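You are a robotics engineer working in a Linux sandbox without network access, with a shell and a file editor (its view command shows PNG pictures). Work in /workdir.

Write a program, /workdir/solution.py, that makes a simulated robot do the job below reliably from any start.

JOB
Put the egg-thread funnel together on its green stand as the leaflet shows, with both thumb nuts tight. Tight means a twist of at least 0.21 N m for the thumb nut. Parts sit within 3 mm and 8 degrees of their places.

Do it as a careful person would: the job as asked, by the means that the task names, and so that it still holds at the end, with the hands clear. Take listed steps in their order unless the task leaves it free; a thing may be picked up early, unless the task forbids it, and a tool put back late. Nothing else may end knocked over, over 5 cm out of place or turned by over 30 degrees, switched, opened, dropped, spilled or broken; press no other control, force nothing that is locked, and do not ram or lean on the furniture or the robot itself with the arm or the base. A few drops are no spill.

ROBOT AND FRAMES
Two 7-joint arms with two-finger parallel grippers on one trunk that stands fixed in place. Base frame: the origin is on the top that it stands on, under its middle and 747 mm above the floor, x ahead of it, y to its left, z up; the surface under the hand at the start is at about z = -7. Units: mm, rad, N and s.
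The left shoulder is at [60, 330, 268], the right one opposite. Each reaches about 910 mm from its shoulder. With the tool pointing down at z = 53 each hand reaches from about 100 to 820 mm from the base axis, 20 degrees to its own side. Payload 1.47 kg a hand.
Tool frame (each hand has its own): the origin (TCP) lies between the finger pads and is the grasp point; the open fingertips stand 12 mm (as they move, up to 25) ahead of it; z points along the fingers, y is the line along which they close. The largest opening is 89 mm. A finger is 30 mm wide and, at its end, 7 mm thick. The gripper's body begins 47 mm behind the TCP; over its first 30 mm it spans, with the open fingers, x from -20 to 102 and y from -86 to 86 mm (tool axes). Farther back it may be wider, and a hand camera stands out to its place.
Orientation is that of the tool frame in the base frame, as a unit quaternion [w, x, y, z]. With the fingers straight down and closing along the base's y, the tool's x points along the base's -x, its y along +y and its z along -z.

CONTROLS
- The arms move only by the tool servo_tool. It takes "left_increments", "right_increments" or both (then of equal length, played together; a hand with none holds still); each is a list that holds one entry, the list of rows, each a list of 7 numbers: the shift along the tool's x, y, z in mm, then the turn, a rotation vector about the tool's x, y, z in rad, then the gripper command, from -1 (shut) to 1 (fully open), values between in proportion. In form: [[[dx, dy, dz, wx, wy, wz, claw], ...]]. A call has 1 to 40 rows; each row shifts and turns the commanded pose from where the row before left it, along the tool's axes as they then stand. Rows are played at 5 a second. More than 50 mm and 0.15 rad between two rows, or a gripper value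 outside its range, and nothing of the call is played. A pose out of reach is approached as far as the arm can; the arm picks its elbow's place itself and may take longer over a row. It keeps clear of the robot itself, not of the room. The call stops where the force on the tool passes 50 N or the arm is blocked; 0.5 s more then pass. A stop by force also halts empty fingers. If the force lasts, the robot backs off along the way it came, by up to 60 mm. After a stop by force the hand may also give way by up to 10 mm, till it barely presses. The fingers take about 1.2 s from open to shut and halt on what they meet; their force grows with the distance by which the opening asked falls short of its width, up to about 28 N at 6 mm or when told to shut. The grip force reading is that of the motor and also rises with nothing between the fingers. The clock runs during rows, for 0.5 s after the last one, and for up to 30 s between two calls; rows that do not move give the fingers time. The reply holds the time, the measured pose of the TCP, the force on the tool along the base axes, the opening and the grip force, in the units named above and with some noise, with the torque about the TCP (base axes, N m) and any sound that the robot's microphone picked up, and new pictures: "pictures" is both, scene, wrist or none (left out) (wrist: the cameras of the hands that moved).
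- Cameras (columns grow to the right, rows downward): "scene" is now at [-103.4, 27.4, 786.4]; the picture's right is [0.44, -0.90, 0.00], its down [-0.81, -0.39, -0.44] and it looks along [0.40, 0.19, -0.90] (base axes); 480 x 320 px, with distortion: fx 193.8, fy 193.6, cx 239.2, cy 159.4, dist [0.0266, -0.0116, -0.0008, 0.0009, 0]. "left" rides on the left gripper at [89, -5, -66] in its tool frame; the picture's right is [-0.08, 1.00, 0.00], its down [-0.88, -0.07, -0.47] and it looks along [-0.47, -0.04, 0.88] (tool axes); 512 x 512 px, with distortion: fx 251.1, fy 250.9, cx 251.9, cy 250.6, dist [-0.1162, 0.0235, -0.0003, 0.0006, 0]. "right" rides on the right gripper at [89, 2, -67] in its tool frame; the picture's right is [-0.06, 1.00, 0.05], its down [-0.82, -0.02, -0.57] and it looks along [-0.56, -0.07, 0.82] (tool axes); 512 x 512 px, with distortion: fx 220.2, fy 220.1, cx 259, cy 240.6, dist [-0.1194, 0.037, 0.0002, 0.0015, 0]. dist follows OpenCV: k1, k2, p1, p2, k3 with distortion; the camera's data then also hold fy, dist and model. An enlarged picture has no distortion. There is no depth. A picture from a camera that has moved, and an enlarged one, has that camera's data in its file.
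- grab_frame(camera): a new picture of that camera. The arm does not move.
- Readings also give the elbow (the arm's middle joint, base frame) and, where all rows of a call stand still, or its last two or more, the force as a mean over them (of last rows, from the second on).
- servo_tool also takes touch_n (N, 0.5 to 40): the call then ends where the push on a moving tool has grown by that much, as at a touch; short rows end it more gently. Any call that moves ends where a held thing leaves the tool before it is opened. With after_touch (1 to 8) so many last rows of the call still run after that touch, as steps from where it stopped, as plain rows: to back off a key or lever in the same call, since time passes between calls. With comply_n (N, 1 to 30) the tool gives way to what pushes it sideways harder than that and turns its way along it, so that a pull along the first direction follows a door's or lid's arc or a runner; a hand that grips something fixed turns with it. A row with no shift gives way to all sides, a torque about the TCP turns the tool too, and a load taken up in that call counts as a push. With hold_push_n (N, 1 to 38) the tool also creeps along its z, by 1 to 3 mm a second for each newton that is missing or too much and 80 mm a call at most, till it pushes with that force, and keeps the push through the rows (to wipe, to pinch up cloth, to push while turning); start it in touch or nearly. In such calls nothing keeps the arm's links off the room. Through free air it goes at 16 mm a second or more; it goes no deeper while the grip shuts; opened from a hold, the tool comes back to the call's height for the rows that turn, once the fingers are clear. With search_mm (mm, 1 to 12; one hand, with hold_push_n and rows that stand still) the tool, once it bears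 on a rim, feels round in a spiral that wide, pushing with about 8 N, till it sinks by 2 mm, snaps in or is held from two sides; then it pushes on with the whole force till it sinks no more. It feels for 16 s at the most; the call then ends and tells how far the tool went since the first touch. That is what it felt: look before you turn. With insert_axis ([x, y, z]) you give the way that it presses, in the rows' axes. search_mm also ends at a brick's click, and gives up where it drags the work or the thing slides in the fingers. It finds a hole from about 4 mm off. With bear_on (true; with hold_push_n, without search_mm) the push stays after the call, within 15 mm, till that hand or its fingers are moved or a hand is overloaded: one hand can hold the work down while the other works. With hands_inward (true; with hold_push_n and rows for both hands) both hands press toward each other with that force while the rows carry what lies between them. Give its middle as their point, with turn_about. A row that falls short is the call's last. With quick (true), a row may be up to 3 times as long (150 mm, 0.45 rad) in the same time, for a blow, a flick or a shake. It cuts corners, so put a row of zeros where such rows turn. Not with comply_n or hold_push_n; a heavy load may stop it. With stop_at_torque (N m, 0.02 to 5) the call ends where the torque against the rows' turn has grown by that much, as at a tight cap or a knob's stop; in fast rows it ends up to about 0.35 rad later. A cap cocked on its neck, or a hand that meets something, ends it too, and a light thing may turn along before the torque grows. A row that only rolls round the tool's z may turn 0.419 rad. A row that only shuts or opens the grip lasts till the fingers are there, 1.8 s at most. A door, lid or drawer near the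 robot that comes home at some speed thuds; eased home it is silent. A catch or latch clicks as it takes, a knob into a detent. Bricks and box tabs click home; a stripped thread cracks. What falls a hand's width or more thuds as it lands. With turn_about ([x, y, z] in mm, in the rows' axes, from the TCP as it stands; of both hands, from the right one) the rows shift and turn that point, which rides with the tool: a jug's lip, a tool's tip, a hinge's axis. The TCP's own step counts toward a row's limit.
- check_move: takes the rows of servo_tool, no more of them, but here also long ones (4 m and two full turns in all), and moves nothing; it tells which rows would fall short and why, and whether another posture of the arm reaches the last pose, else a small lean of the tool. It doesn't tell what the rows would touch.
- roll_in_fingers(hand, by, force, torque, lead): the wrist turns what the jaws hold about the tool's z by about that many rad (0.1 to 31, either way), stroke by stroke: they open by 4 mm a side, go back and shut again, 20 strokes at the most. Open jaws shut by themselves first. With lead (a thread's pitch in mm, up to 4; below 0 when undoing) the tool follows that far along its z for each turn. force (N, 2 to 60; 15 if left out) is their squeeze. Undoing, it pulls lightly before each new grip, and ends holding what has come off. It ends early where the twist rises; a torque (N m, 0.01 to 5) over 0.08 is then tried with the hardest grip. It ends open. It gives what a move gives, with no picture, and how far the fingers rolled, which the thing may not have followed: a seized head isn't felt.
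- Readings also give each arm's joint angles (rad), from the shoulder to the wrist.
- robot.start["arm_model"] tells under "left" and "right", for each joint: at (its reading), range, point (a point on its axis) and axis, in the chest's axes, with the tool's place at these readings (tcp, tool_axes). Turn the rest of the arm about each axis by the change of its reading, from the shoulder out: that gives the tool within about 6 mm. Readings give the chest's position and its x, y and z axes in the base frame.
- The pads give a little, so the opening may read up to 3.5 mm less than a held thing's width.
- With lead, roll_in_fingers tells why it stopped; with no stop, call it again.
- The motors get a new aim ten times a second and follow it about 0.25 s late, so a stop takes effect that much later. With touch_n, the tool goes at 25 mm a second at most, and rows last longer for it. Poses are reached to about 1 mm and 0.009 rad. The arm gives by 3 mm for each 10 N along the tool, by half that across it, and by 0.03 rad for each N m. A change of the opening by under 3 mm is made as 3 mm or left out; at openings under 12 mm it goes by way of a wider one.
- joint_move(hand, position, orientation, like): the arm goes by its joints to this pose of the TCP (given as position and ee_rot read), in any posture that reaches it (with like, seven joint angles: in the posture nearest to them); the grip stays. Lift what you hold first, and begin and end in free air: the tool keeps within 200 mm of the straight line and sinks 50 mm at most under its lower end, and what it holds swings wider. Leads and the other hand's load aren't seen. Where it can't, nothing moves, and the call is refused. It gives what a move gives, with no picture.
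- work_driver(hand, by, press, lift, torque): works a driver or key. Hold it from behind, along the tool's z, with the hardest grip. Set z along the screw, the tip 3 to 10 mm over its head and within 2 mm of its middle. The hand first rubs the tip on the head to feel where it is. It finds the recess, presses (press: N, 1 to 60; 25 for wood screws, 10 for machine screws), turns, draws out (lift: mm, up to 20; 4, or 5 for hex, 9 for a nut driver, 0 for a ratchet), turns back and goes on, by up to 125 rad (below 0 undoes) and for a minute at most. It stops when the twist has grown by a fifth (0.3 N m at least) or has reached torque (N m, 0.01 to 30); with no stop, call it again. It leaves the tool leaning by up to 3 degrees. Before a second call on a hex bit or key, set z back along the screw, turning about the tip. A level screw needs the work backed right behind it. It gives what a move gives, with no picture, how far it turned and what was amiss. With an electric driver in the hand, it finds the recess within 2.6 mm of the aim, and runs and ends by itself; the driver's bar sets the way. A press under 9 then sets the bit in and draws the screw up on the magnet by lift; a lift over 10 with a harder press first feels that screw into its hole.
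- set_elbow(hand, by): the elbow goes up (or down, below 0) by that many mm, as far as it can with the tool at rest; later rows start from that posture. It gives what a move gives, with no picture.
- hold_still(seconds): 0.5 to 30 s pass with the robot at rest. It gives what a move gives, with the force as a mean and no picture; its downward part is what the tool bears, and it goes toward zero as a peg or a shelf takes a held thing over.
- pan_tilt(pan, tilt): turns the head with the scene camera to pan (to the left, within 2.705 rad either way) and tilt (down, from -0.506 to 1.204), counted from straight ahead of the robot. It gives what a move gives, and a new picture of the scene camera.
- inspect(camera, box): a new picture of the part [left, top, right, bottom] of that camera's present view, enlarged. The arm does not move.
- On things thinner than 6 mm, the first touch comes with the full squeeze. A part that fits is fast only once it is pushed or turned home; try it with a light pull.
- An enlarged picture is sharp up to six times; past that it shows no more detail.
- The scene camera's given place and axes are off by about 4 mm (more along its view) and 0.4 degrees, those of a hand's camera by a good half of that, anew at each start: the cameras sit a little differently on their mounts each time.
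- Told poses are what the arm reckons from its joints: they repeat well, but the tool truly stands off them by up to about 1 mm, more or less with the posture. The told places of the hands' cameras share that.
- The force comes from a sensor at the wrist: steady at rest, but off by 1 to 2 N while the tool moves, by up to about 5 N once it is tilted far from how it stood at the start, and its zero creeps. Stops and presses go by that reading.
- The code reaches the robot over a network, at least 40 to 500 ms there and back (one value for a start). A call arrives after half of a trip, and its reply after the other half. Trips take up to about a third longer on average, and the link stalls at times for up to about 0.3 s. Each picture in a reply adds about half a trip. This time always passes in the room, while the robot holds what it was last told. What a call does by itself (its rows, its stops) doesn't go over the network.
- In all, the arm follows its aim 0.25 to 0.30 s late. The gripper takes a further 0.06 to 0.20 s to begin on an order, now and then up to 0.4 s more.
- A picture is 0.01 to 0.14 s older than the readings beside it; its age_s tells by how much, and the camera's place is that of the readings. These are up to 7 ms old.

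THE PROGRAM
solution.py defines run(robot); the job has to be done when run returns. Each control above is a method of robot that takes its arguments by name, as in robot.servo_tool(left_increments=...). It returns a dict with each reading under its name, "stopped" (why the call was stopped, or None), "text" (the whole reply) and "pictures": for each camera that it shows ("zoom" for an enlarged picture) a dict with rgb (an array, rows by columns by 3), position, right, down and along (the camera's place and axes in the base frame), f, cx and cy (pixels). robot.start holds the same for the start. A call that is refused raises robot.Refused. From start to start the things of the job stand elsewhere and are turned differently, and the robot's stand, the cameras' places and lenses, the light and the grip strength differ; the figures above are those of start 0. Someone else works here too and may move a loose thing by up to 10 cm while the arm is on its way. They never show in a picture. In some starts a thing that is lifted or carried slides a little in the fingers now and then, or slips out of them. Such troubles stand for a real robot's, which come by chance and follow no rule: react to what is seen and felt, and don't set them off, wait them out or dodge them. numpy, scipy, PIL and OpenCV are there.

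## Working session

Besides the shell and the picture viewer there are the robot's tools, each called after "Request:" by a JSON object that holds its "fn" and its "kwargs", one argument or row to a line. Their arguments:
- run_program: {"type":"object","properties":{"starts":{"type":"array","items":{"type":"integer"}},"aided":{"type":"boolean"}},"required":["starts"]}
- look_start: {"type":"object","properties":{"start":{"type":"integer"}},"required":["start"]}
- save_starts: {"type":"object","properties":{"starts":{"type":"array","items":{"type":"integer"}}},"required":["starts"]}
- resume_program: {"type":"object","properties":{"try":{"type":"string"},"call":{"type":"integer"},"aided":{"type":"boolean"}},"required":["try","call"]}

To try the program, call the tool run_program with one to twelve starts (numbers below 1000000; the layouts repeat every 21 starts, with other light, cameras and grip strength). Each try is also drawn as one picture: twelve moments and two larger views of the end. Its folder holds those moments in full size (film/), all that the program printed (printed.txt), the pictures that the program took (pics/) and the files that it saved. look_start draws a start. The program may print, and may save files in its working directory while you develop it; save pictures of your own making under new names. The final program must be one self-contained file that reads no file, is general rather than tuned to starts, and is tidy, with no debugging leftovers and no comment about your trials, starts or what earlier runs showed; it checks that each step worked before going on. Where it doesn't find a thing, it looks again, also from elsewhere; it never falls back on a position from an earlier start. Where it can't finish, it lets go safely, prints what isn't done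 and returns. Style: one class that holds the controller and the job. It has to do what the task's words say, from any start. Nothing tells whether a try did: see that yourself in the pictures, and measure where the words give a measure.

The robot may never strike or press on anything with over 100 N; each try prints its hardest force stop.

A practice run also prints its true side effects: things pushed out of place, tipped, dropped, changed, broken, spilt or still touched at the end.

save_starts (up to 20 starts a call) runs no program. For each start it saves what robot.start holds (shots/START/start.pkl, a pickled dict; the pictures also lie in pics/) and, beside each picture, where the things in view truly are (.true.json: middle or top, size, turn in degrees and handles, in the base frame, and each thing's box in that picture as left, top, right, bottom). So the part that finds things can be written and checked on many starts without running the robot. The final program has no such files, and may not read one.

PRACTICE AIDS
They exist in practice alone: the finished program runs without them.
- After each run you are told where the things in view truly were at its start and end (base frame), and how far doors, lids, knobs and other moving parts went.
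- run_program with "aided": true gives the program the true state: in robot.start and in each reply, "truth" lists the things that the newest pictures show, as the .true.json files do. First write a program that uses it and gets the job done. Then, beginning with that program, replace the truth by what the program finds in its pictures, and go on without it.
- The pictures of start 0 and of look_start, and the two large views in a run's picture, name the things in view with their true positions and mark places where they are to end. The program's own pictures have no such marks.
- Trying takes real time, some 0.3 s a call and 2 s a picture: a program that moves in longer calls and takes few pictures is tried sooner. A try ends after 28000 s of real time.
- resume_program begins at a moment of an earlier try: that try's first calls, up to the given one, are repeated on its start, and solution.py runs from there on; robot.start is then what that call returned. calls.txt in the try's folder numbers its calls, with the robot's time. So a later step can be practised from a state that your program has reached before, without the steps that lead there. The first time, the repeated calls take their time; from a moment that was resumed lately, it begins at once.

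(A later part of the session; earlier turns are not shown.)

```bash
cd /workdir && ls && ls src dev && wc -l src/*.py
```

```text
dev
mont.py
pics
runs
shots
solution.py
src
start0
dev:
base.py
dims.py
e1.py
e2.py
e3.py
e4.py
e5.py
e6.py
fake.py
kin.py
layouts.py
lib.py
meas.py
t1.py
t2.py
t3.py
t4.py
t5.py
util.py
vis.py

src:
a_geometry.py
b_arm.py
build.py
c_things.py
d_sight.py
f_motion.py
  169 src/a_geometry.py
  150 src/b_arm.py
    4 src/build.py
   15 src/c_things.py
  125 src/d_sight.py
  221 src/f_motion.py
  684 total
```

```bash
cd /workdir && cat src/a_geometry.py src/b_arm.py
```

```text
"""Puts the egg-thread funnel together on its stand.

Every thing is a solid model that is found in the hand cameras' pictures by its colours and then
fitted to their edges. The same models keep the arms clear and show which grips will do.
Lengths are in mm, angles in rad, and a pose is a 4 x 4 matrix.
"""
import heapq
from collections import namedtuple
from contextlib import suppress
from types import SimpleNamespace

import cv2
import numpy as np
from scipy import ndimage
from scipy.spatial.transform import Rotation

HANDS = ("left", "right")
UP = np.array([0.0, 0.0, 1.0])


# Vectors and poses

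def norm(v):
    return np.sqrt(dot(v, v))


def dot(a, b):
    return np.einsum("...i,...i", a, b)


def unit(v):
    return v / np.maximum(norm(v), 1e-9)[..., None]


def cross(a, b):
    return a[..., [1, 2, 0]] * b[..., [2, 0, 1]] - a[..., [2, 0, 1]] * b[..., [1, 2, 0]]


def shift(x=0.0, y=0.0, z=0.0):
    """Poses that shift by these amounts, which may be arrays."""
    offset = np.stack(np.broadcast_arrays(x, y, z), -1)
    poses = np.tile(np.eye(4), offset.shape[:-1] + (1, 1))
    poses[..., :3, 3] = offset
    return poses


def turn(x=0.0, y=0.0, z=0.0):
    """Poses that turn by this rotation vector, whose parts may be arrays."""
    vector = np.stack(np.broadcast_arrays(x, y, z), -1)
    poses = np.tile(np.eye(4), vector.shape[:-1] + (1, 1))
    poses[..., :3, :3] = Rotation.from_rotvec(vector.reshape(-1, 3)).as_matrix().reshape(vector.shape + (3,))
    return poses


def inverse(pose):
    return np.linalg.inv(pose)


def turn_vector(pose):
    return Rotation.from_matrix(pose[..., :3, :3]).as_rotvec()


def placed(pose, points):
    return points @ np.swapaxes(pose[..., :3, :3], -1, -2) + pose[..., None, :3, 3]


def local(pose, points):
    return (points - pose[:3, 3]) @ pose[:3, :3]


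def grid(*axes):
    """All combinations of these values, one flat array for each."""
    return [values.ravel() for values in np.meshgrid(*axes, indexing="ij")]


# Solids: a shape is a list of bands, upright prisms with round corners that may flare or be holes

Band = namedtuple("Band", "length width corner z0 z1 x y flare hole drawn", defaults=(0, 0, 0, False, "01s"))


def disc(diameter, z0, z1, **more):
    return Band(diameter, diameter, diameter / 2, z0, z1, **more)


def band_distance(band, points):
    z = points[..., 2]
    flare = band.flare * np.clip((z - band.z0) / (band.z1 - band.z0), 0, 1) if band.flare else 0
    dx = np.abs(points[..., 0] - band.x) - band.length / 2 + band.corner
    dy = np.abs(points[..., 1] - band.y) - band.width / 2 + band.corner
    side = box_distance(dx, dy) - band.corner - flare
    return box_distance(side, np.maximum(band.z0 - z, z - band.z1))


def box_distance(a, b):
    return np.sqrt(np.maximum(a, 0) ** 2 + np.maximum(b, 0) ** 2) + np.minimum(np.maximum(a, b), 0)


def distance(shape, points, holes=False):
    """Signed distances of points from a shape, whose holes count as filled unless asked for."""
    gap = np.min([band_distance(band, points) for band in shape if not band.hole], axis=0)
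    for band in shape:
        if holes and band.hole:
            gap = np.maximum(gap, -band_distance(band._replace(z0=band.z0 - 1, z1=band.z1 + 1), points))
    return gap


def bounds(shape):
    middle = np.array([(band.x, band.y, (band.z0 + band.z1) / 2) for band in shape])
    half = np.array([(band.length, band.width, band.z1 - band.z0) for band in shape]) / 2
    half[:, :2] += [[max(band.flare, 0)] for band in shape]
    return (middle - half).min(0), (middle + half).max(0)


def rim(band, step):
    """Points round the foot of a band, and their outward normals."""
    straight = np.array([band.length, band.width]) / 2 - band.corner
    count = max(int(np.ceil(np.pi / 2 * band.corner / step)), 0 if straight.any() else 4)
    points, normals = [], []
    for k, side in enumerate(np.array([(1, 0), (0, 1), (-1, 0), (0, -1)])):
        along = np.array([-side[1], side[0]])
        half = abs(straight @ along)
        n = int(np.ceil(2 * half / step))
        run = ((2 * np.arange(n) + 1) / max(n, 1) - 1) * half
        angle = (k + (np.arange(count) + 0.5) / max(count, 1)) * np.pi / 2
        points += [side * straight + run[:, None] * along, np.tile((side + along) * straight, (count, 1))]
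        normals += [np.tile(side, (n, 1)), np.c_[np.cos(angle), np.sin(angle)]]
    normals = np.pad(np.vstack(normals), ((0, 0), (0, 1)))
    points = np.pad(np.vstack(points), ((0, 0), (0, 1))) + [band.x, band.y, band.z0]
    return points + band.corner * normals, normals


def skin(shape, step):
    """Points on the upper and lower rims of a shape's solid bands."""
    points = []
    for band in shape:
        if not band.hole:
            foot, normals = rim(band, step)
            points += [foot, foot + band.flare * normals + (band.z1 - band.z0) * UP]
    return np.vstack(points)


def clearance(balls, solids, horizon=60.0):
    """For each set of balls (sets, balls, xyz and radius) its least distance from the (shape, pose) pairs."""
    centres, radii = balls[..., :3].reshape(-1, 3), balls[..., 3].ravel()
    gaps = np.full(len(radii), horizon)
    low, high = centres.min(0) - radii.max() - horizon, centres.max(0) + radii.max() + horizon
    for shape, pose in solids:
        first, last = bounds(shape)
        middle = placed(pose, (first + last) / 2)[0]
        half = np.abs(pose[:3, :3]) @ (last - first) / 2
        if np.all(middle + half > low) and np.all(middle - half < high):
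            reach = np.abs(centres - middle) - half
            near = np.flatnonzero(np.maximum(np.maximum(reach[:, 0], reach[:, 1]), reach[:, 2]) - radii < horizon)
            gaps[near] = np.minimum(gaps[near], distance(shape, local(pose, centres[near])) - radii[near])
    return gaps.reshape(balls.shape[:-1]).min(-1)


def ball_clearance(balls, others):
    """For each set of balls its least distance from the other balls (one set for all, or one each)."""
    a, b = balls[..., :3], others[..., :3]
    squares = dot(a, a)[..., None] + dot(b, b)[..., None, :] - 2 * a @ np.swapaxes(b, -1, -2)
    return (np.sqrt(np.maximum(squares, 0)) - balls[..., 3:] - others[..., None, :, 3]).min((-1, -2))


def carried(poses, balls):
    centres = placed(poses, balls[:, :3])
    return np.concatenate([centres, np.broadcast_to(balls[:, 3:], centres.shape[:-1] + (1,))], -1)


# The arms

Chain = namedtuple("Chain", "shoulder first zero limits upper fore hand side bends")
JOINT_WEIGHTS = np.array([1, 1, 0.8, 0.8, 0.5, 0.6, 0.3])
EASY_BENDS = np.array([(-0.85, 2.15), (-0.5, 2.0), (-0.1, 1.65), (-0.7, 2.55), (-0.2, 2.2)])


def other_hand(hand):
    return HANDS[hand == "left"]


def twist(before, axis, after):
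    return np.arctan2(dot(cross(axis, before), after), dot(before, after))


def spin(v, axis, angle):
    return np.cos(angle)[..., None] * v + np.sin(angle)[..., None] * cross(axis, v)


def make_chain(model, chest):
    """An arm's lengths and joint zeros, and how it bends for each distance from shoulder to wrist."""
    points, axes = np.array(model["point"]) + chest, unit(np.array(model["axis"]))
    tool = np.array(model["tool_axes"])
    row = np.vstack([(1, 0, 0), axes, tool[0]])

    def link(along, across, offset):
        return np.array([axes[along], cross(axes[along], axes[across])]) @ offset

    chain = Chain(points[0], axes[0], np.array(model["at"]) - twist(row[:-2], row[1:-1], row[2:]),
                  np.array(model["range"]), link(2, 3, points[3] - points[0]), link(4, 3, points[4] - points[3]),
                  link(6, 5, np.array(model["tcp"]) + chest - points[4]), np.sign(axes[6] @ tool[2]), None)
    joints = np.zeros((200, 7))
    joints[:, 3] = np.linspace(chain.limits[3, 1], 0.42, 200)
    a, _, wrist, _ = forward(chain, joints)
    out = unit(wrist - chain.shoulder)
    aside = cross(a[4], out)
    return chain._replace(bends=[norm(wrist - chain.shoulder)] + [dot(a[i], v) for i in (3, 5) for v in (out, aside)])


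def forward(chain, joints):
    """Joint axes (1 to 7), elbows, wrists and tool poses of these postures."""
    angles = np.atleast_2d(joints) - chain.zero
    a = [np.tile(axis, (len(angles), 1)) for axis in ((1.0, 0.0, 0.0), chain.first)]
    for i in range(7):
        a.append(spin(a[i], a[i + 1], angles[:, i]))
    elbow = chain.shoulder + chain.upper[0] * a[3] + chain.upper[1] * cross(a[3], a[4])
    wrist = elbow + chain.fore[0] * a[5] + chain.fore[1] * cross(a[5], a[4])
    tool = shift(*(wrist + chain.hand[0] * a[7] + chain.hand[1] * cross(a[7], a[6])).T)
    tool[:, :3, :3] = np.stack([a[8], chain.side * cross(a[7], a[8]), chain.side * a[7]], -1)
    return a, elbow, wrist, tool


def postures(chain, tool):
    """Postures that reach a tool pose, spread over the last joint's range and round the elbow's circle."""
    a7, a8 = chain.side * tool[:3, 2], tool[:3, 0]

    def wrists(last):
        a6 = spin(a8, a7, chain.zero[6] - last)
        reach = tool[:3, 3] - chain.hand[0] * a7 - chain.hand[1] * cross(a7, a6) - chain.shoulder
        out = unit(reach)
        aside = a6 - dot(a6, out)[:, None] * out
        bend = [np.interp(norm(reach), chain.bends[0], part, np.nan, np.nan)[:, None] for part in chain.bends[1:]]
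        return a6, out, unit(aside), bend, bend[2][:, 0] * dot(out, a6), bend[3][:, 0] * norm(aside)

    last, swivel = np.linspace(*chain.limits[6], 72), np.linspace(0.05, np.pi - 0.05, 21)
    steady, swaying = wrists(last)[4:]
    misfit = steady[:, None] + swaying[:, None] * np.cos(swivel)
    i, j = np.nonzero(misfit[:-1] * misfit[1:] < 0)
    roots = last[i] + (last[1] - last[0]) * misfit[i, j] / (misfit[i, j] - misfit[i + 1, j])
    direct = np.abs(steady) < np.abs(swaying)
    last, swivel = np.r_[roots, last[direct]], np.r_[swivel[j], np.arccos(-steady[direct] / swaying[direct])]
    a6, out, aside, bend, _, _ = wrists(np.tile(last, 2))
    aside = spin(aside, out, np.r_[swivel, -swivel])
    a3, a5 = bend[0] * out + bend[1] * aside, bend[2] * out + bend[3] * aside
    a2 = unit(cross(chain.first, a3))
    row = np.concatenate([np.stack(np.broadcast_arrays((1, 0, 0), chain.first, way * a2, a3, cross(out, aside), a5, a6,
                                                       a7, a8), 1) for way in (1, -1)])
    middle = chain.limits.mean(1)
    joints = (twist(row[:, :-2], row[:, 1:-1], row[:, 2:]) + chain.zero - middle + np.pi) % (2 * np.pi) - np.pi + middle
    return joints[np.all((joints > chain.limits[:, 0]) & (joints < chain.limits[:, 1]), 1)]


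def strain(chain, joints):
    """How far postures are from the easy ones, which have the elbow up and room in every joint."""
    room = np.minimum(joints - chain.limits[:, 0], chain.limits[:, 1] - joints)
    return joints[:, 2] ** 2 + 0.25 * joints[:, 4] ** 2 + 20 * np.sum(np.maximum(0.25 - room, 0) ** 2, 1)


def unlike(chain, joints, like):
    """How much postures differ from another one, by the elbow's place and the wrist's joints."""
    moved = norm(forward(chain, joints)[1] - forward(chain, like)[1])
    return moved / 250 + norm((np.atleast_2d(joints) - like) * [0.15, 0.15, 0.15, 0, 0.5, 0.5, 0.5])


def nearest(chain, tool, like):
    """The posture for a tool pose that the arm would come to from a like one, or None."""
    joints = postures(chain, tool)
    cost = unlike(chain, joints, like)
    return joints[cost.argmin()] if np.any(cost < 1.2) else None


def easy_postures(sweep, lean, bend, tilt=0.0, roll=0.0):
    """Postures with the arm in an upright plane and the tool tilted in it from straight down."""
    return np.stack(np.broadcast_arrays(sweep, lean, 0, bend, 0, np.pi - lean - bend + tilt, roll), -1)


def arm_balls(chain, joints):
    """Balls round the column and upper arm, balls round the forearm and wrist, and the tool poses."""
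    a, elbow, wrist, tool = forward(chain, joints)
    a2, upper, a4, fore, a6, ahead = (chain.side * axis for axis in a[2:8])
    shoulder, flange = chain.shoulder + 0 * elbow, tool[:, :3, 3] - 150 * ahead
    inner = [(shoulder - drop * UP, 50) for drop in range(0, 280, 35)]
    inner += [(shoulder + 45 * a2, 52), (shoulder + 85 * a2, 50), (shoulder + 85 * a2 + 60 * upper, 48),
              (shoulder + 50 * a2 + 120 * upper, 48), (shoulder + 180 * upper, 48), (shoulder + 235 * upper, 48),
              (elbow, 50), (elbow - 70 * a4, 48), (elbow + 70 * a4, 48)]
    outer = [(wrist - 270 * fore, 70), (wrist - 200 * fore, 50), (wrist - 140 * fore, 46), (wrist - 80 * fore, 52),
             (wrist + 40 * a6, 42), (wrist - 40 * a6, 42), (wrist, 42),
             (flange - 97 * ahead, 44), (flange - 50 * ahead, 42), (flange - 5 * ahead, 40)]
    inner, outer = (np.stack([np.c_[centre, np.full(len(centre), radius)] for centre, radius in balls], 1)
                    for balls in (inner, outer))
    return inner, outer, tool


def fingertip(opening):
    """How far the fingertips stand ahead of the TCP."""
    return np.sqrt(55 ** 2 - (opening / 2 - 9) ** 2) - 29.9


def finger_balls(opening):
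    """Small balls that fill both fingers, with points on their sharp edges, in the tool's frame."""
    rows = [grid(np.linspace(-11.5, 11.5, 5), 3.5, np.linspace(3.5, 38, 7), 3.5),
            grid(np.linspace(-11.5, 11.5, 5), 8.5, np.linspace(17.5, 38, 4), 3.5),
            grid(np.linspace(-15, 15, 7), (0, 7), 0, 0), grid((-15, 15), (0, 7), (5, 10, 15), 0),
            grid((-8, 8), 11, 46, 8), grid((-6, 6), 19, 54, 8), grid((-6, 6), 26, 62, 9)]
    x, y, back, radius = np.concatenate(rows, 1)
    return np.vstack([np.c_[x, side * (opening / 2 + y), fingertip(opening) - back, radius] for side in (1, -1)])


def palm_balls(opening):
    """Balls round the gripper's knuckles and body, and last its camera, in the tool's frame."""
    knuckle = 48 + 0.3 * opening
    return np.array([(0, y, -58, 14) for y in (-knuckle, knuckle)] + [(0, y, -68, 22) for y in (-34, -12, 12, 34)]
                    + [(0, -26, -95, 32), (0, 26, -95, 32), (0, 0, -130, 44), (-36, 0, -92, 22),
                       (50, 0, -115, 20), (75, 0, -95, 18), (94, 0, -73, 20)], float)


def hand_balls(opening):
    return np.vstack([finger_balls(opening), palm_balls(opening)])
```

```bash
cd /workdir && cat src/c_things.py src/d_sight.py
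```

```text
# The things: each has its origin in the middle of its underside and its length along x

Kind = namedtuple("Kind", "name shape colour grain rests")

TABLE = Kind("table", [Band(820, 1290, 0, -30, 0)], "table", 30, [shift()])


MAST = [disc(110, -20, 65), Band(200, 64, 5, 60, 115, x=-12), disc(50, 110, 900, x=-40)]
MAST_BALLS = np.array([(0, 0, 15, 55), (50, 0, 95, 36), (0, 0, 90, 40)] + [(-40, 0, z, 30) for z in range(120, 700, 40)], float)
ARM_FOOT = [disc(126, -20, 12)]
WALLS = [Band(3000, 1000, 0, -1000, 2000, y=1145), Band(1000, 3000, 0, -1000, 2000, x=930)]
GROUND = [Band(4000, 4000, 0, -1000, 0)]
TALLEST = 275


# Pictures

def camera_pose(picture):
    pose = shift(*picture["position"])
    pose[:3, :3] = Rotation.from_matrix(np.c_[picture["right"], picture["down"], picture["along"]]).as_matrix()
    return pose


def make_view(camera, picture, robot_balls):
    """A picture with its camera's data and with the pixels marked that the robot doesn't cover."""
    rgb = np.asarray(picture["rgb"], np.float32)
    view = SimpleNamespace(camera=camera, told=camera_pose(picture), eye=camera_pose(picture), balls=robot_balls,
                           focal=np.array([picture["f"], picture.get("fy", picture["f"])]),
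                           middle=np.array([picture["cx"], picture["cy"]]),
                           lens=np.array(picture.get("dist", np.zeros(5)), float), size=np.array(rgb.shape[1::-1]),
                           tone=cv2.GaussianBlur(np.log(rgb + 15), (0, 0), 0.8), colours=None)
    return view


def pixels(view, points):
    """Where points fall in a view; those behind the camera or far to its side fall outside."""
    seen = local(view.eye, points)
    x, y = (seen[..., i] / np.maximum(seen[..., 2], 1e-3) for i in (0, 1))
    k1, k2, p1, p2, _ = view.lens
    square = np.minimum(x * x + y * y, 3.5)
    gain = 1 + k1 * square + k2 * square ** 2 + 2 * p1 * y + 2 * p2 * x
    return np.stack([x * gain + p2 * square, y * gain + p1 * square], -1) * view.focal + view.middle


def in_picture(view, uv, margin=3):
    return np.all((uv > margin) & (uv < view.size - 1 - margin), -1)


def sample(image, uv):
    uv = np.clip(uv, -9, 999).astype(np.float32)
    return cv2.remap(image, uv[..., 0], uv[..., 1], cv2.INTER_LINEAR, borderMode=cv2.BORDER_REPLICATE)


def behind_balls(eye, points, balls, margin=0.0):
    """Which of the points the balls hide from the eye."""
    centres = balls[:, :3] - eye
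    along = unit(points - eye) @ centres.T
    return np.any((along > 0) & (along < norm(points - eye)[:, None])
                  & (dot(centres, centres) - along ** 2 < (balls[:, 3] + margin) ** 2), 1)


def sight_lines(view, step):
    """Directions through the middles of a view's blocks of step x step pixels."""
    v, u = np.meshgrid(*(np.arange((step - 1) / 2, n, step) for n in view.size[::-1]), indexing="ij")
    matrix = np.array([[view.focal[0], 0, view.middle[0]], [0, view.focal[1], view.middle[1]], [0, 0, 1]])
    flat = cv2.undistortPoints(np.stack([u, v], -1).reshape(-1, 1, 2), matrix, view.lens).reshape(u.shape + (2,))
    return unit(np.dstack([flat, np.ones(u.shape)])) @ view.eye[:3, :3].T


def hues(tone):
    """Brightness, warmth and greenness of logarithmic colours."""
    return tone @ np.array([[1 / 3, 1, -0.5], [1 / 3, 0, 1], [1 / 3, -1, -0.5]], np.float32)


def table_hues(view, table):
    """A view's hues less those of the table in it, and the pixels that the robot leaves free."""
    lines, eye = sight_lines(view, 4), view.eye[:3, 3]
    free = ~behind_balls(eye, eye + 3000 * lines.reshape(-1, 3), view.balls, 2).reshape(lines.shape[:2])
    ground = local(table, eye + lines * ((table[2, 3] - eye[2]) / np.minimum(lines[..., 2:], -1e-3)))
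    hue = hues(view.tone)
    top = cv2.resize(hue, free.shape[::-1], interpolation=cv2.INTER_AREA)[free & (distance(TABLE.shape, ground) < 1)]
    middle = np.median(top[top[:, 1] <= np.median(top[:, 1])], 0)
    for _ in range(5):
        middle = np.average(top, 0, np.exp(-np.sum(((top - middle) / (0.4, 0.15, 0.08)) ** 2, 1)) + 1e-9)
    return hue - middle.astype(np.float32), cv2.resize(free.astype(np.float32), view.size, interpolation=cv2.INTER_NEAREST)


def footprint(shape, rest, grain, count=70):
    """Points on top of a resting shape, close to its outline, and as many just outside it."""
    cell = grain / 3
    corners = placed(rest, skin(shape, grain))
    low, high = corners.min(0) - [2 * grain, 2 * grain, 0], corners.max(0) + [2 * grain, 2 * grain, 0]
    axes = [np.linspace(a, b, int((b - a) / cell) + 2) for a, b in zip(low, high)]
    points = np.stack(np.meshgrid(*axes, indexing="ij"), -1)
    solid = distance(shape, local(rest, points), holes=True) < cell / 4
    covered, top = solid.any(2), np.max(solid * (points[..., 2] - low[2]), 2) + low[2]
    away, nearest = ndimage.distance_transform_edt(~covered, return_indices=True)
    points = np.dstack([points[:, :, 0, :2], top[tuple(nearest)]])
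    depth = ndimage.distance_transform_edt(covered)
    pick = np.random.default_rng(0).choice
    return pick(points[covered & (depth <= 5)], count), pick(points[(away > 1) & (away <= 5)], count)


def search(kind, rest, views, low, high, count):
    """The likeliest poses of a kind of thing that rests on the level of `low`, by its colour in all views."""
    cell = kind.grain / 3
    points = np.vstack(footprint(kind.shape, rest, kind.grain))
    signs = np.repeat([2, -2], len(points) // 2) / len(points)
    heights = np.round(points[:, 2] / kind.grain) * kind.grain
    radius = norm(points[:, :2]).max()
    pad = int(radius / cell) + 2
    rows, columns = ((high - low)[:2] / cell).astype(int) + 1
    x, y = np.meshgrid(low[0] + cell * np.arange(-pad, rows + pad), low[1] + cell * np.arange(-pad, columns + pad),
                       indexing="ij")
    layers = {z: colour_layer(kind.colour, views, np.dstack([x, y, 0 * x + low[2] + z])) for z in set(heights)}
    best, best_yaw = np.full((rows, columns), -1, np.float32), np.zeros((rows, columns))
    for yaw in np.arange(0, 2 * np.pi, kind.grain / radius):
        score = np.zeros((rows, columns), np.float32)
        offsets = np.round(placed(turn(z=yaw), points)[:, :2] / cell).astype(int) + pad
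        for (i, j), z, sign in zip(offsets, heights, signs):
            score += np.float32(sign) * layers[z][i:i + rows, j:j + columns]
        best_yaw[score > best] = yaw
        best = np.maximum(best, score)
    peaks = np.argwhere((best == ndimage.maximum_filter(best, 7)) & (best > 0.1))
    peaks = sorted(map(tuple, peaks), key=lambda peak: -best[peak])[:count]
    return [(best[i, j], shift(low[0] + cell * i, low[1] + cell * j, low[2]) @ turn(z=best_yaw[i, j]) @ rest)
            for i, j in peaks]


def colour_layer(colour, views, points):
    """How much of a colour the views show at a sheet of points, on average."""
    total, weight = np.zeros((2,) + points.shape[:2], np.float32)
    for view in views:
        uv = pixels(view, points)
        share = sample(view.free, uv) * in_picture(view, uv)
        total += share * sample(view.colours[colour], uv)
        weight += share
    return (total + 0.02) / (weight + 0.1)
```

```bash
cd /workdir && cat src/f_motion.py src/build.py dev/e6.py dev/lib.py
```

```text
class FunnelAssembler:
    """Drives the robot through the job. A step that goes wrong raises RuntimeError and is tried again."""

    def __init__(self, robot):
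        self.robot = robot
        self.readings = dict(robot.start)
        self.random = np.random.default_rng(0)
        self.arms = {hand: self.make_arm(hand) for hand in HANDS}
        self.things = []
        self.table = shift(300, 0, 0)
        self.surveyed = False

    def make_arm(self, hand):
        tool = self.tool(hand)
        chain = make_chain(self.readings["arm_model"][hand], np.array(self.readings["chest position"]))
        return SimpleNamespace(chain=chain, aim=tool, claw=1.0, load=None, grip=None, park=None, mount_error=shift(),
                               mount=inverse(tool) @ camera_pose(self.readings["pictures"][hand]))

    # Readings and plain moves

    def call(self, control, **arguments):
        try:
            reply = getattr(self.robot, control)(**arguments)
        except self.robot.Refused as refusal:
            raise RuntimeError(f"{control} was refused: {refusal}") from None
        self.readings.update(reply)
        return reply

    def tool(self, hand):
        pose = shift(*self.readings[hand + "_position"])
        pose[:3, :3] = Rotation.from_quat(np.roll(self.readings[hand + "_ee_rot"], -1)).as_matrix()
        return pose

    def joints(self, hand):
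        return np.array(self.readings[hand + "_joint angles"])

    def opening(self, hand):
        return self.readings[hand + "_grip_width"]

    def rows(self, hand, goal, step):
        """Rows that lead in a straight line from the commanded pose to the goal."""
        arm = self.arms[hand]
        change = inverse(arm.aim) @ goal
        offset, angle = change[:3, 3], turn_vector(change)
        count = int(np.clip(np.ceil(max(norm(offset) / step, norm(angle) / 0.1)), 1, 40))
        return [[*(offset @ turn(*angle * k / count)[:3, :3] / count).tolist(), *(angle / count).tolist(), arm.claw]
                for k in range(count)]

    def slide(self, hand, goal, step=20.0, touch=None):
        """Moves the tool straight to the goal. Tells whether it got there rather than stopping at a touch."""
        options = {"touch_n": touch} if touch else {}
        reply = self.call("servo_tool", **{hand + "_increments": [self.rows(hand, goal, step)]}, **options)
        missed = norm((self.tool(hand) - goal)[:3, 3]) > 4
        self.arms[hand].aim = self.tool(hand) if reply["stopped"] or missed else goal
        if reply["stopped"] and not (touch and "changed by as much" in reply["stopped"]):
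            raise RuntimeError(f"the {hand} hand was stopped: {reply['stopped']}")
        if missed and not reply["stopped"]:
            raise RuntimeError(f"the {hand} hand fell short")
        return not reply["stopped"]

    def set_opening(self, hand, width):
        arm = self.arms[hand]
        arm.claw = float(np.clip(width / 44.4 - 1, -1, 1))
        self.call("servo_tool", **{hand + "_increments": [[[0.0] * 6 + [arm.claw]]]})

    # Keeping clear

    def solids(self, *but):
        """Everything that a hand may meet but the arms, as (shape, pose) pairs."""
        level = self.table[2, 3] if self.surveyed else 0.0
        fixed = [(MAST, shift()), (WALLS, self.table), (GROUND, shift(z=level))]
        fixed += [(ARM_FOOT, shift(*arm.chain.shoulder[:2])) for arm in self.arms.values()]
        held = [arm.load for arm in self.arms.values()]
        return fixed + [(thing.kind.shape, thing.pose) for thing in self.things
                        if not any(thing is other for other in (*but, *held))]

    def body(self, hand, joints=None):
        """Balls round a whole arm and its hand."""
        inner, outer, tool = arm_balls(self.arms[hand].chain, self.joints(hand) if joints is None else joints)
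        tool = self.tool(hand) if joints is None else tool[0]
        return np.vstack([inner[0], outer[0], carried(tool, hand_balls(self.opening(hand)))])

    def gaps(self, hand, joints, balls, solids, other):
        """The clearance of each posture, with these balls on the tool and the other arm's balls where given."""
        inner, outer, tool = arm_balls(self.arms[hand].chain, joints)
        far = np.concatenate([outer, carried(tool, balls)], 1)
        moving = np.concatenate([inner[:, 8:], far], 1)
        gaps = [clearance(moving, solids), ball_clearance(moving, other),
                ball_clearance(far[:, 6:], inner[:, :13]) + 5]
        if not self.surveyed:
            gaps.append(np.min(far[..., 2] - far[..., 3], 1) - TALLEST)
        return np.min(gaps, 0)

    def tool_balls(self, hand):
        """Balls round a hand as it is and round what it holds."""
        arm = self.arms[hand]
        balls = [finger_balls(self.opening(hand))[::3], palm_balls(self.opening(hand))]
        if arm.load:
            balls.append(carried(arm.grip, np.pad(skin(arm.load.kind.shape, 12), ((0, 0), (0, 1)))))
        return np.vstack(balls)

    def route(self, hand, goal):
        """Postures that lead from the arm's present one to the goal through free air."""
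        chain, start = self.arms[hand].chain, self.joints(hand)
        room = self.tool_balls(hand), self.solids(), self.body(other_hand(hand))
        lifted = [nearest(chain, shift(z=rise) @ forward(chain, end)[3][0], end)
                  for end in (start, goal) for rise in (70, 150, 250)]
        sweep, form, roll = grid(np.arange(-2.4, 2.5, 0.4), range(len(EASY_BENDS)), (start[6], goal[6], 0))
        stops = np.vstack([q for q in lifted if q is not None] + [easy_postures(sweep, *EASY_BENDS[form].T, 0, roll)])
        nodes = np.vstack([start, goal, stops[self.gaps(hand, stops, *room) > 25]])
        lengths = norm((nodes[:, None] - nodes) * JOINT_WEIGHTS) + 0.2

        def free(a, b):
            path = np.linspace(a, b, int(norm((b - a) * JOINT_WEIGHTS) / 0.04) + 3)
            gaps, height = self.gaps(hand, path, *room), forward(chain, path)[3][:, 2, 3]
            gone = np.linspace(0, 1, len(path)) * norm((b - a) * JOINT_WEIGHTS)
            need = np.minimum(np.minimum(gaps[0] + 50 * gone, gaps[-1] + 50 * gone[::-1]) - 2, 25)
            return np.all(gaps >= need) and height.min() > min(height[0], height[-1]) - 35

        queue, routes = [(0, 0, 0, 0)], {}
        for _ in range(600):
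            while queue and queue[0][2] in routes:
                heapq.heappop(queue)
            if not queue or 1 in routes:
                break
            _, length, node, before = heapq.heappop(queue)
            if node == 0 or free(nodes[before], nodes[node]):
                routes[node] = routes.get(before, []) + [node]
                for after, more in enumerate(lengths[node]):
                    heapq.heappush(queue, (length + more + lengths[after, 1] * (after != 1), length + more, after, node))
        if 1 not in routes:
            raise RuntimeError(f"no free way for the {hand} arm")
        return nodes[routes[1]]

    def travel(self, hand, goal):
        """Takes an arm to a posture by its joints, in hops that are short enough to keep to the route."""
        arm = self.arms[hand]
        stops = self.route(hand, goal)
        for a, b in zip(stops, stops[1:]):
            for joints in np.linspace(a, b, int(np.abs(b - a)[:6].max() / 1.3) + 2)[1:]:
                pose = forward(arm.chain, joints)[3][0]
                reply = self.call("joint_move", hand=hand, position=pose[:3, 3].tolist(), like=joints.tolist(),
                                  orientation=np.roll(Rotation.from_matrix(pose[:3, :3]).as_quat(), 1).tolist())
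                arm.aim = self.tool(hand) if reply["stopped"] else pose
                if reply["stopped"]:
                    raise RuntimeError(f"the {hand} arm was stopped: {reply['stopped']}")
                if unlike(arm.chain, self.joints(hand), joints)[0] > 0.8:
                    raise RuntimeError(f"the {hand} arm took another posture")

    def choose_parks(self):
        """Gives each arm a posture of rest that is turned as far to its own side as there is room."""
        sweep, form = grid(np.arange(-1.6, 0.3, 0.2), range(3))
        choices = easy_postures(sweep, *EASY_BENDS[form].T)
        for hand, arm in self.arms.items():
            gaps = self.gaps(hand, choices, palm_balls(89), self.solids(), MAST_BALLS)
            arm.park = choices[np.argmax(np.minimum(gaps, 45) - 3 * sweep - 3 * form)]

    def park(self, hand):
        arm = self.arms[hand]
        if unlike(arm.chain, self.joints(hand), arm.park)[0] > 0.4:
            self.travel(hand, arm.park)

    # Looking

    def view(self, camera, picture):
        balls = [self.body(hand)[:-2 if hand == camera else None] for hand in HANDS]
        view = make_view(camera, picture, np.vstack(balls + [MAST_BALLS]))
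        if camera in HANDS:
            view.eye = view.told @ self.arms[camera].mount_error
        return view

    def look(self, hand):
        return self.view(hand, self.call("grab_frame", camera=hand)["pictures"][hand])

    def find_table(self):
        views = [self.view("scene", self.call("pan_tilt", pan=pan, tilt=1.1)["pictures"]["scene"]) for pan in (-0.6, 0.6)]
        for view in views:
            hue, view.free = table_hues(view, self.table)
            view.colours = {"table": np.exp(-0.5 * np.sum((hue / np.float32([0.5, 0.12, 0.07])) ** 2, 2))}
        found = search(TABLE, shift(), views, np.array([100, -500, 0]), np.array([550, 500, 0]), 1)
        if not found:
            raise RuntimeError("the table wasn't found")
        self.table = found[0][1] @ turn(z=np.pi * (found[0][1][0, 0] < 0))

    def outlooks(self, hand, spots):
        """Random postures high over the table, their cameras' places, and which of the spots each would show."""
        arm, other = self.arms[hand], self.body(other_hand(hand))
        spans = (-2.4, 2.4), (-1.1, 0.3), (1.3, 2.6), (-0.6, 0.6), (-2.8, 2.8)
        joints = easy_postures(*(self.random.uniform(*span, 900) for span in spans))
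        joints = joints[self.gaps(hand, joints, self.tool_balls(hand), self.solids(), other) > 30]
        inner, outer, tools = arm_balls(arm.chain, joints)
        eyes, shows = tools @ arm.mount, []
        for eye, balls in zip(eyes, np.concatenate([inner, outer], 1)):
            (x, y, z), way = local(eye, spots).T, eye[:3, 3] - spots
            shows.append((np.abs(x) < 0.8 * z) & (np.abs(y + 0.3 * z) < 0.5 * z) & (norm(way) < 600)
                         & (unit(way)[:, 2] > 0.72)
                         & ~behind_balls(eye[:3, 3], spots, np.vstack([balls, other[:27], MAST_BALLS]), 8))
        return joints, eyes[:, :3, 3], np.array(shows)

    def survey(self):
        """Views from above, so chosen that each spot of the table within reach shows from two sides."""
        x, y = grid(np.linspace(-390, 390, 27), np.linspace(-625, 625, 43))
        spots = placed(self.table, np.c_[x, y, 0 * x + 8])
        reach = np.min([norm((spots - arm.chain.shoulder)[:, :2]) for arm in self.arms.values()], 0)
        spots = spots[(reach < 680) & (reach > 65)]
        worth, views = np.full(len(spots), 3.0), []
        for hand in HANDS:
            self.park(other_hand(hand))
            joints, eyes, shows = self.outlooks(hand, spots)
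            shows[:, spots[:, 1] < 0] &= hand == "right"
            while (shows @ worth).max() > 27:
                best = np.argmax(shows @ worth / (3 + norm((joints - self.joints(hand)) * JOINT_WEIGHTS)))
                seen = shows[best].copy()
                shows[norm(eyes - eyes[best]) < 120] &= ~seen
                with suppress(RuntimeError):
                    self.travel(hand, joints[best])
                    views.append(self.look(hand))
                    worth[seen] //= 3
        print("left over", (worth == 3).sum(), (worth > 0).sum())
        return views

import sys,glob
extra=sys.argv[1:]
files=sorted(glob.glob('/workdir/src/[a-y]_*.py'))+(extra or ['/workdir/src/z_run.py'])
open('/workdir/solution.py','w').write(''.join(open(f).read() for f in files))

def run(robot):
    import pickle,time
    np.set_printoptions(precision=2,suppress=True,linewidth=200)
    job=FunnelAssembler(robot); log=[]; truth={}
    call=job.call
    def spy(control,**a):
        r=call(control,**a)
        for t in r.get('truth') or []: truth[(t['name'],tuple(t['centre']))]=t
        if control=='joint_move': print('jm',a['hand'],np.array(a['position']),np.array(a['like']),'dq %.2f'%np.abs(job.joints(a['hand'])-a['like']).max(),r['clock'])
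        return r
    job.call=spy
    view=job.view
    def spy_view(camera,picture):
        v=view(camera,picture); log.append((camera,dict(picture),v.balls)); return v
    job.view=spy_view
    for h in HANDS:
        T=job.tool(h); job.slide(h,shift(z=max(345-T[2,3],0))@T,40); job.set_opening(h,30)
    job.find_table(); job.choose_parks(); print(job.table[:2,3],[a.park for a in job.arms.values()])
    try: job.survey()
    except RuntimeError as e: print('ERROR',e)
    pickle.dump(dict(log=log,truth=list(truth.values()),table=job.table),open('survey.pkl','wb'))
    print(len(log),'views',len(truth),'things')
import glob,pickle,time,sys,json
for f in sorted(glob.glob('/workdir/src/[a-e]_*.py')): exec(compile(open(f).read(),f,'exec'))
np.set_printoptions(precision=2,suppress=True,linewidth=200)
def draw(im,view,P,col,sc=1,r=1):
    for u in pixels(view,P):
        if np.abs(u).max()<2000: cv2.circle(im,tuple(np.round(((u+.5)*sc-.5)*16).astype(int).tolist()),int(r*16),col,-1,cv2.LINE_AA,4)
def bgr(view): return np.clip(np.exp(view.tone)-15,0,255).astype(np.uint8)[:,:,::-1].copy()
def sheet(ims,cols,path='/tmp/a.png',sc=1):
    h=max(i.shape[0] for i in ims); w=max(i.shape[1] for i in ims); rows=-(-len(ims)//cols)
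    M=np.zeros((rows*h,cols*w,3),np.uint8)
    for k,i in enumerate(ims): M[k//cols*h:k//cols*h+i.shape[0],k%cols*w:k%cols*w+i.shape[1]]=i
    cv2.imwrite(path,cv2.resize(M,None,fx=sc,fy=sc,interpolation=cv2.INTER_AREA))
def yaw_of(T): return np.degrees(np.arctan2(T[1,0],T[0,0]))
```

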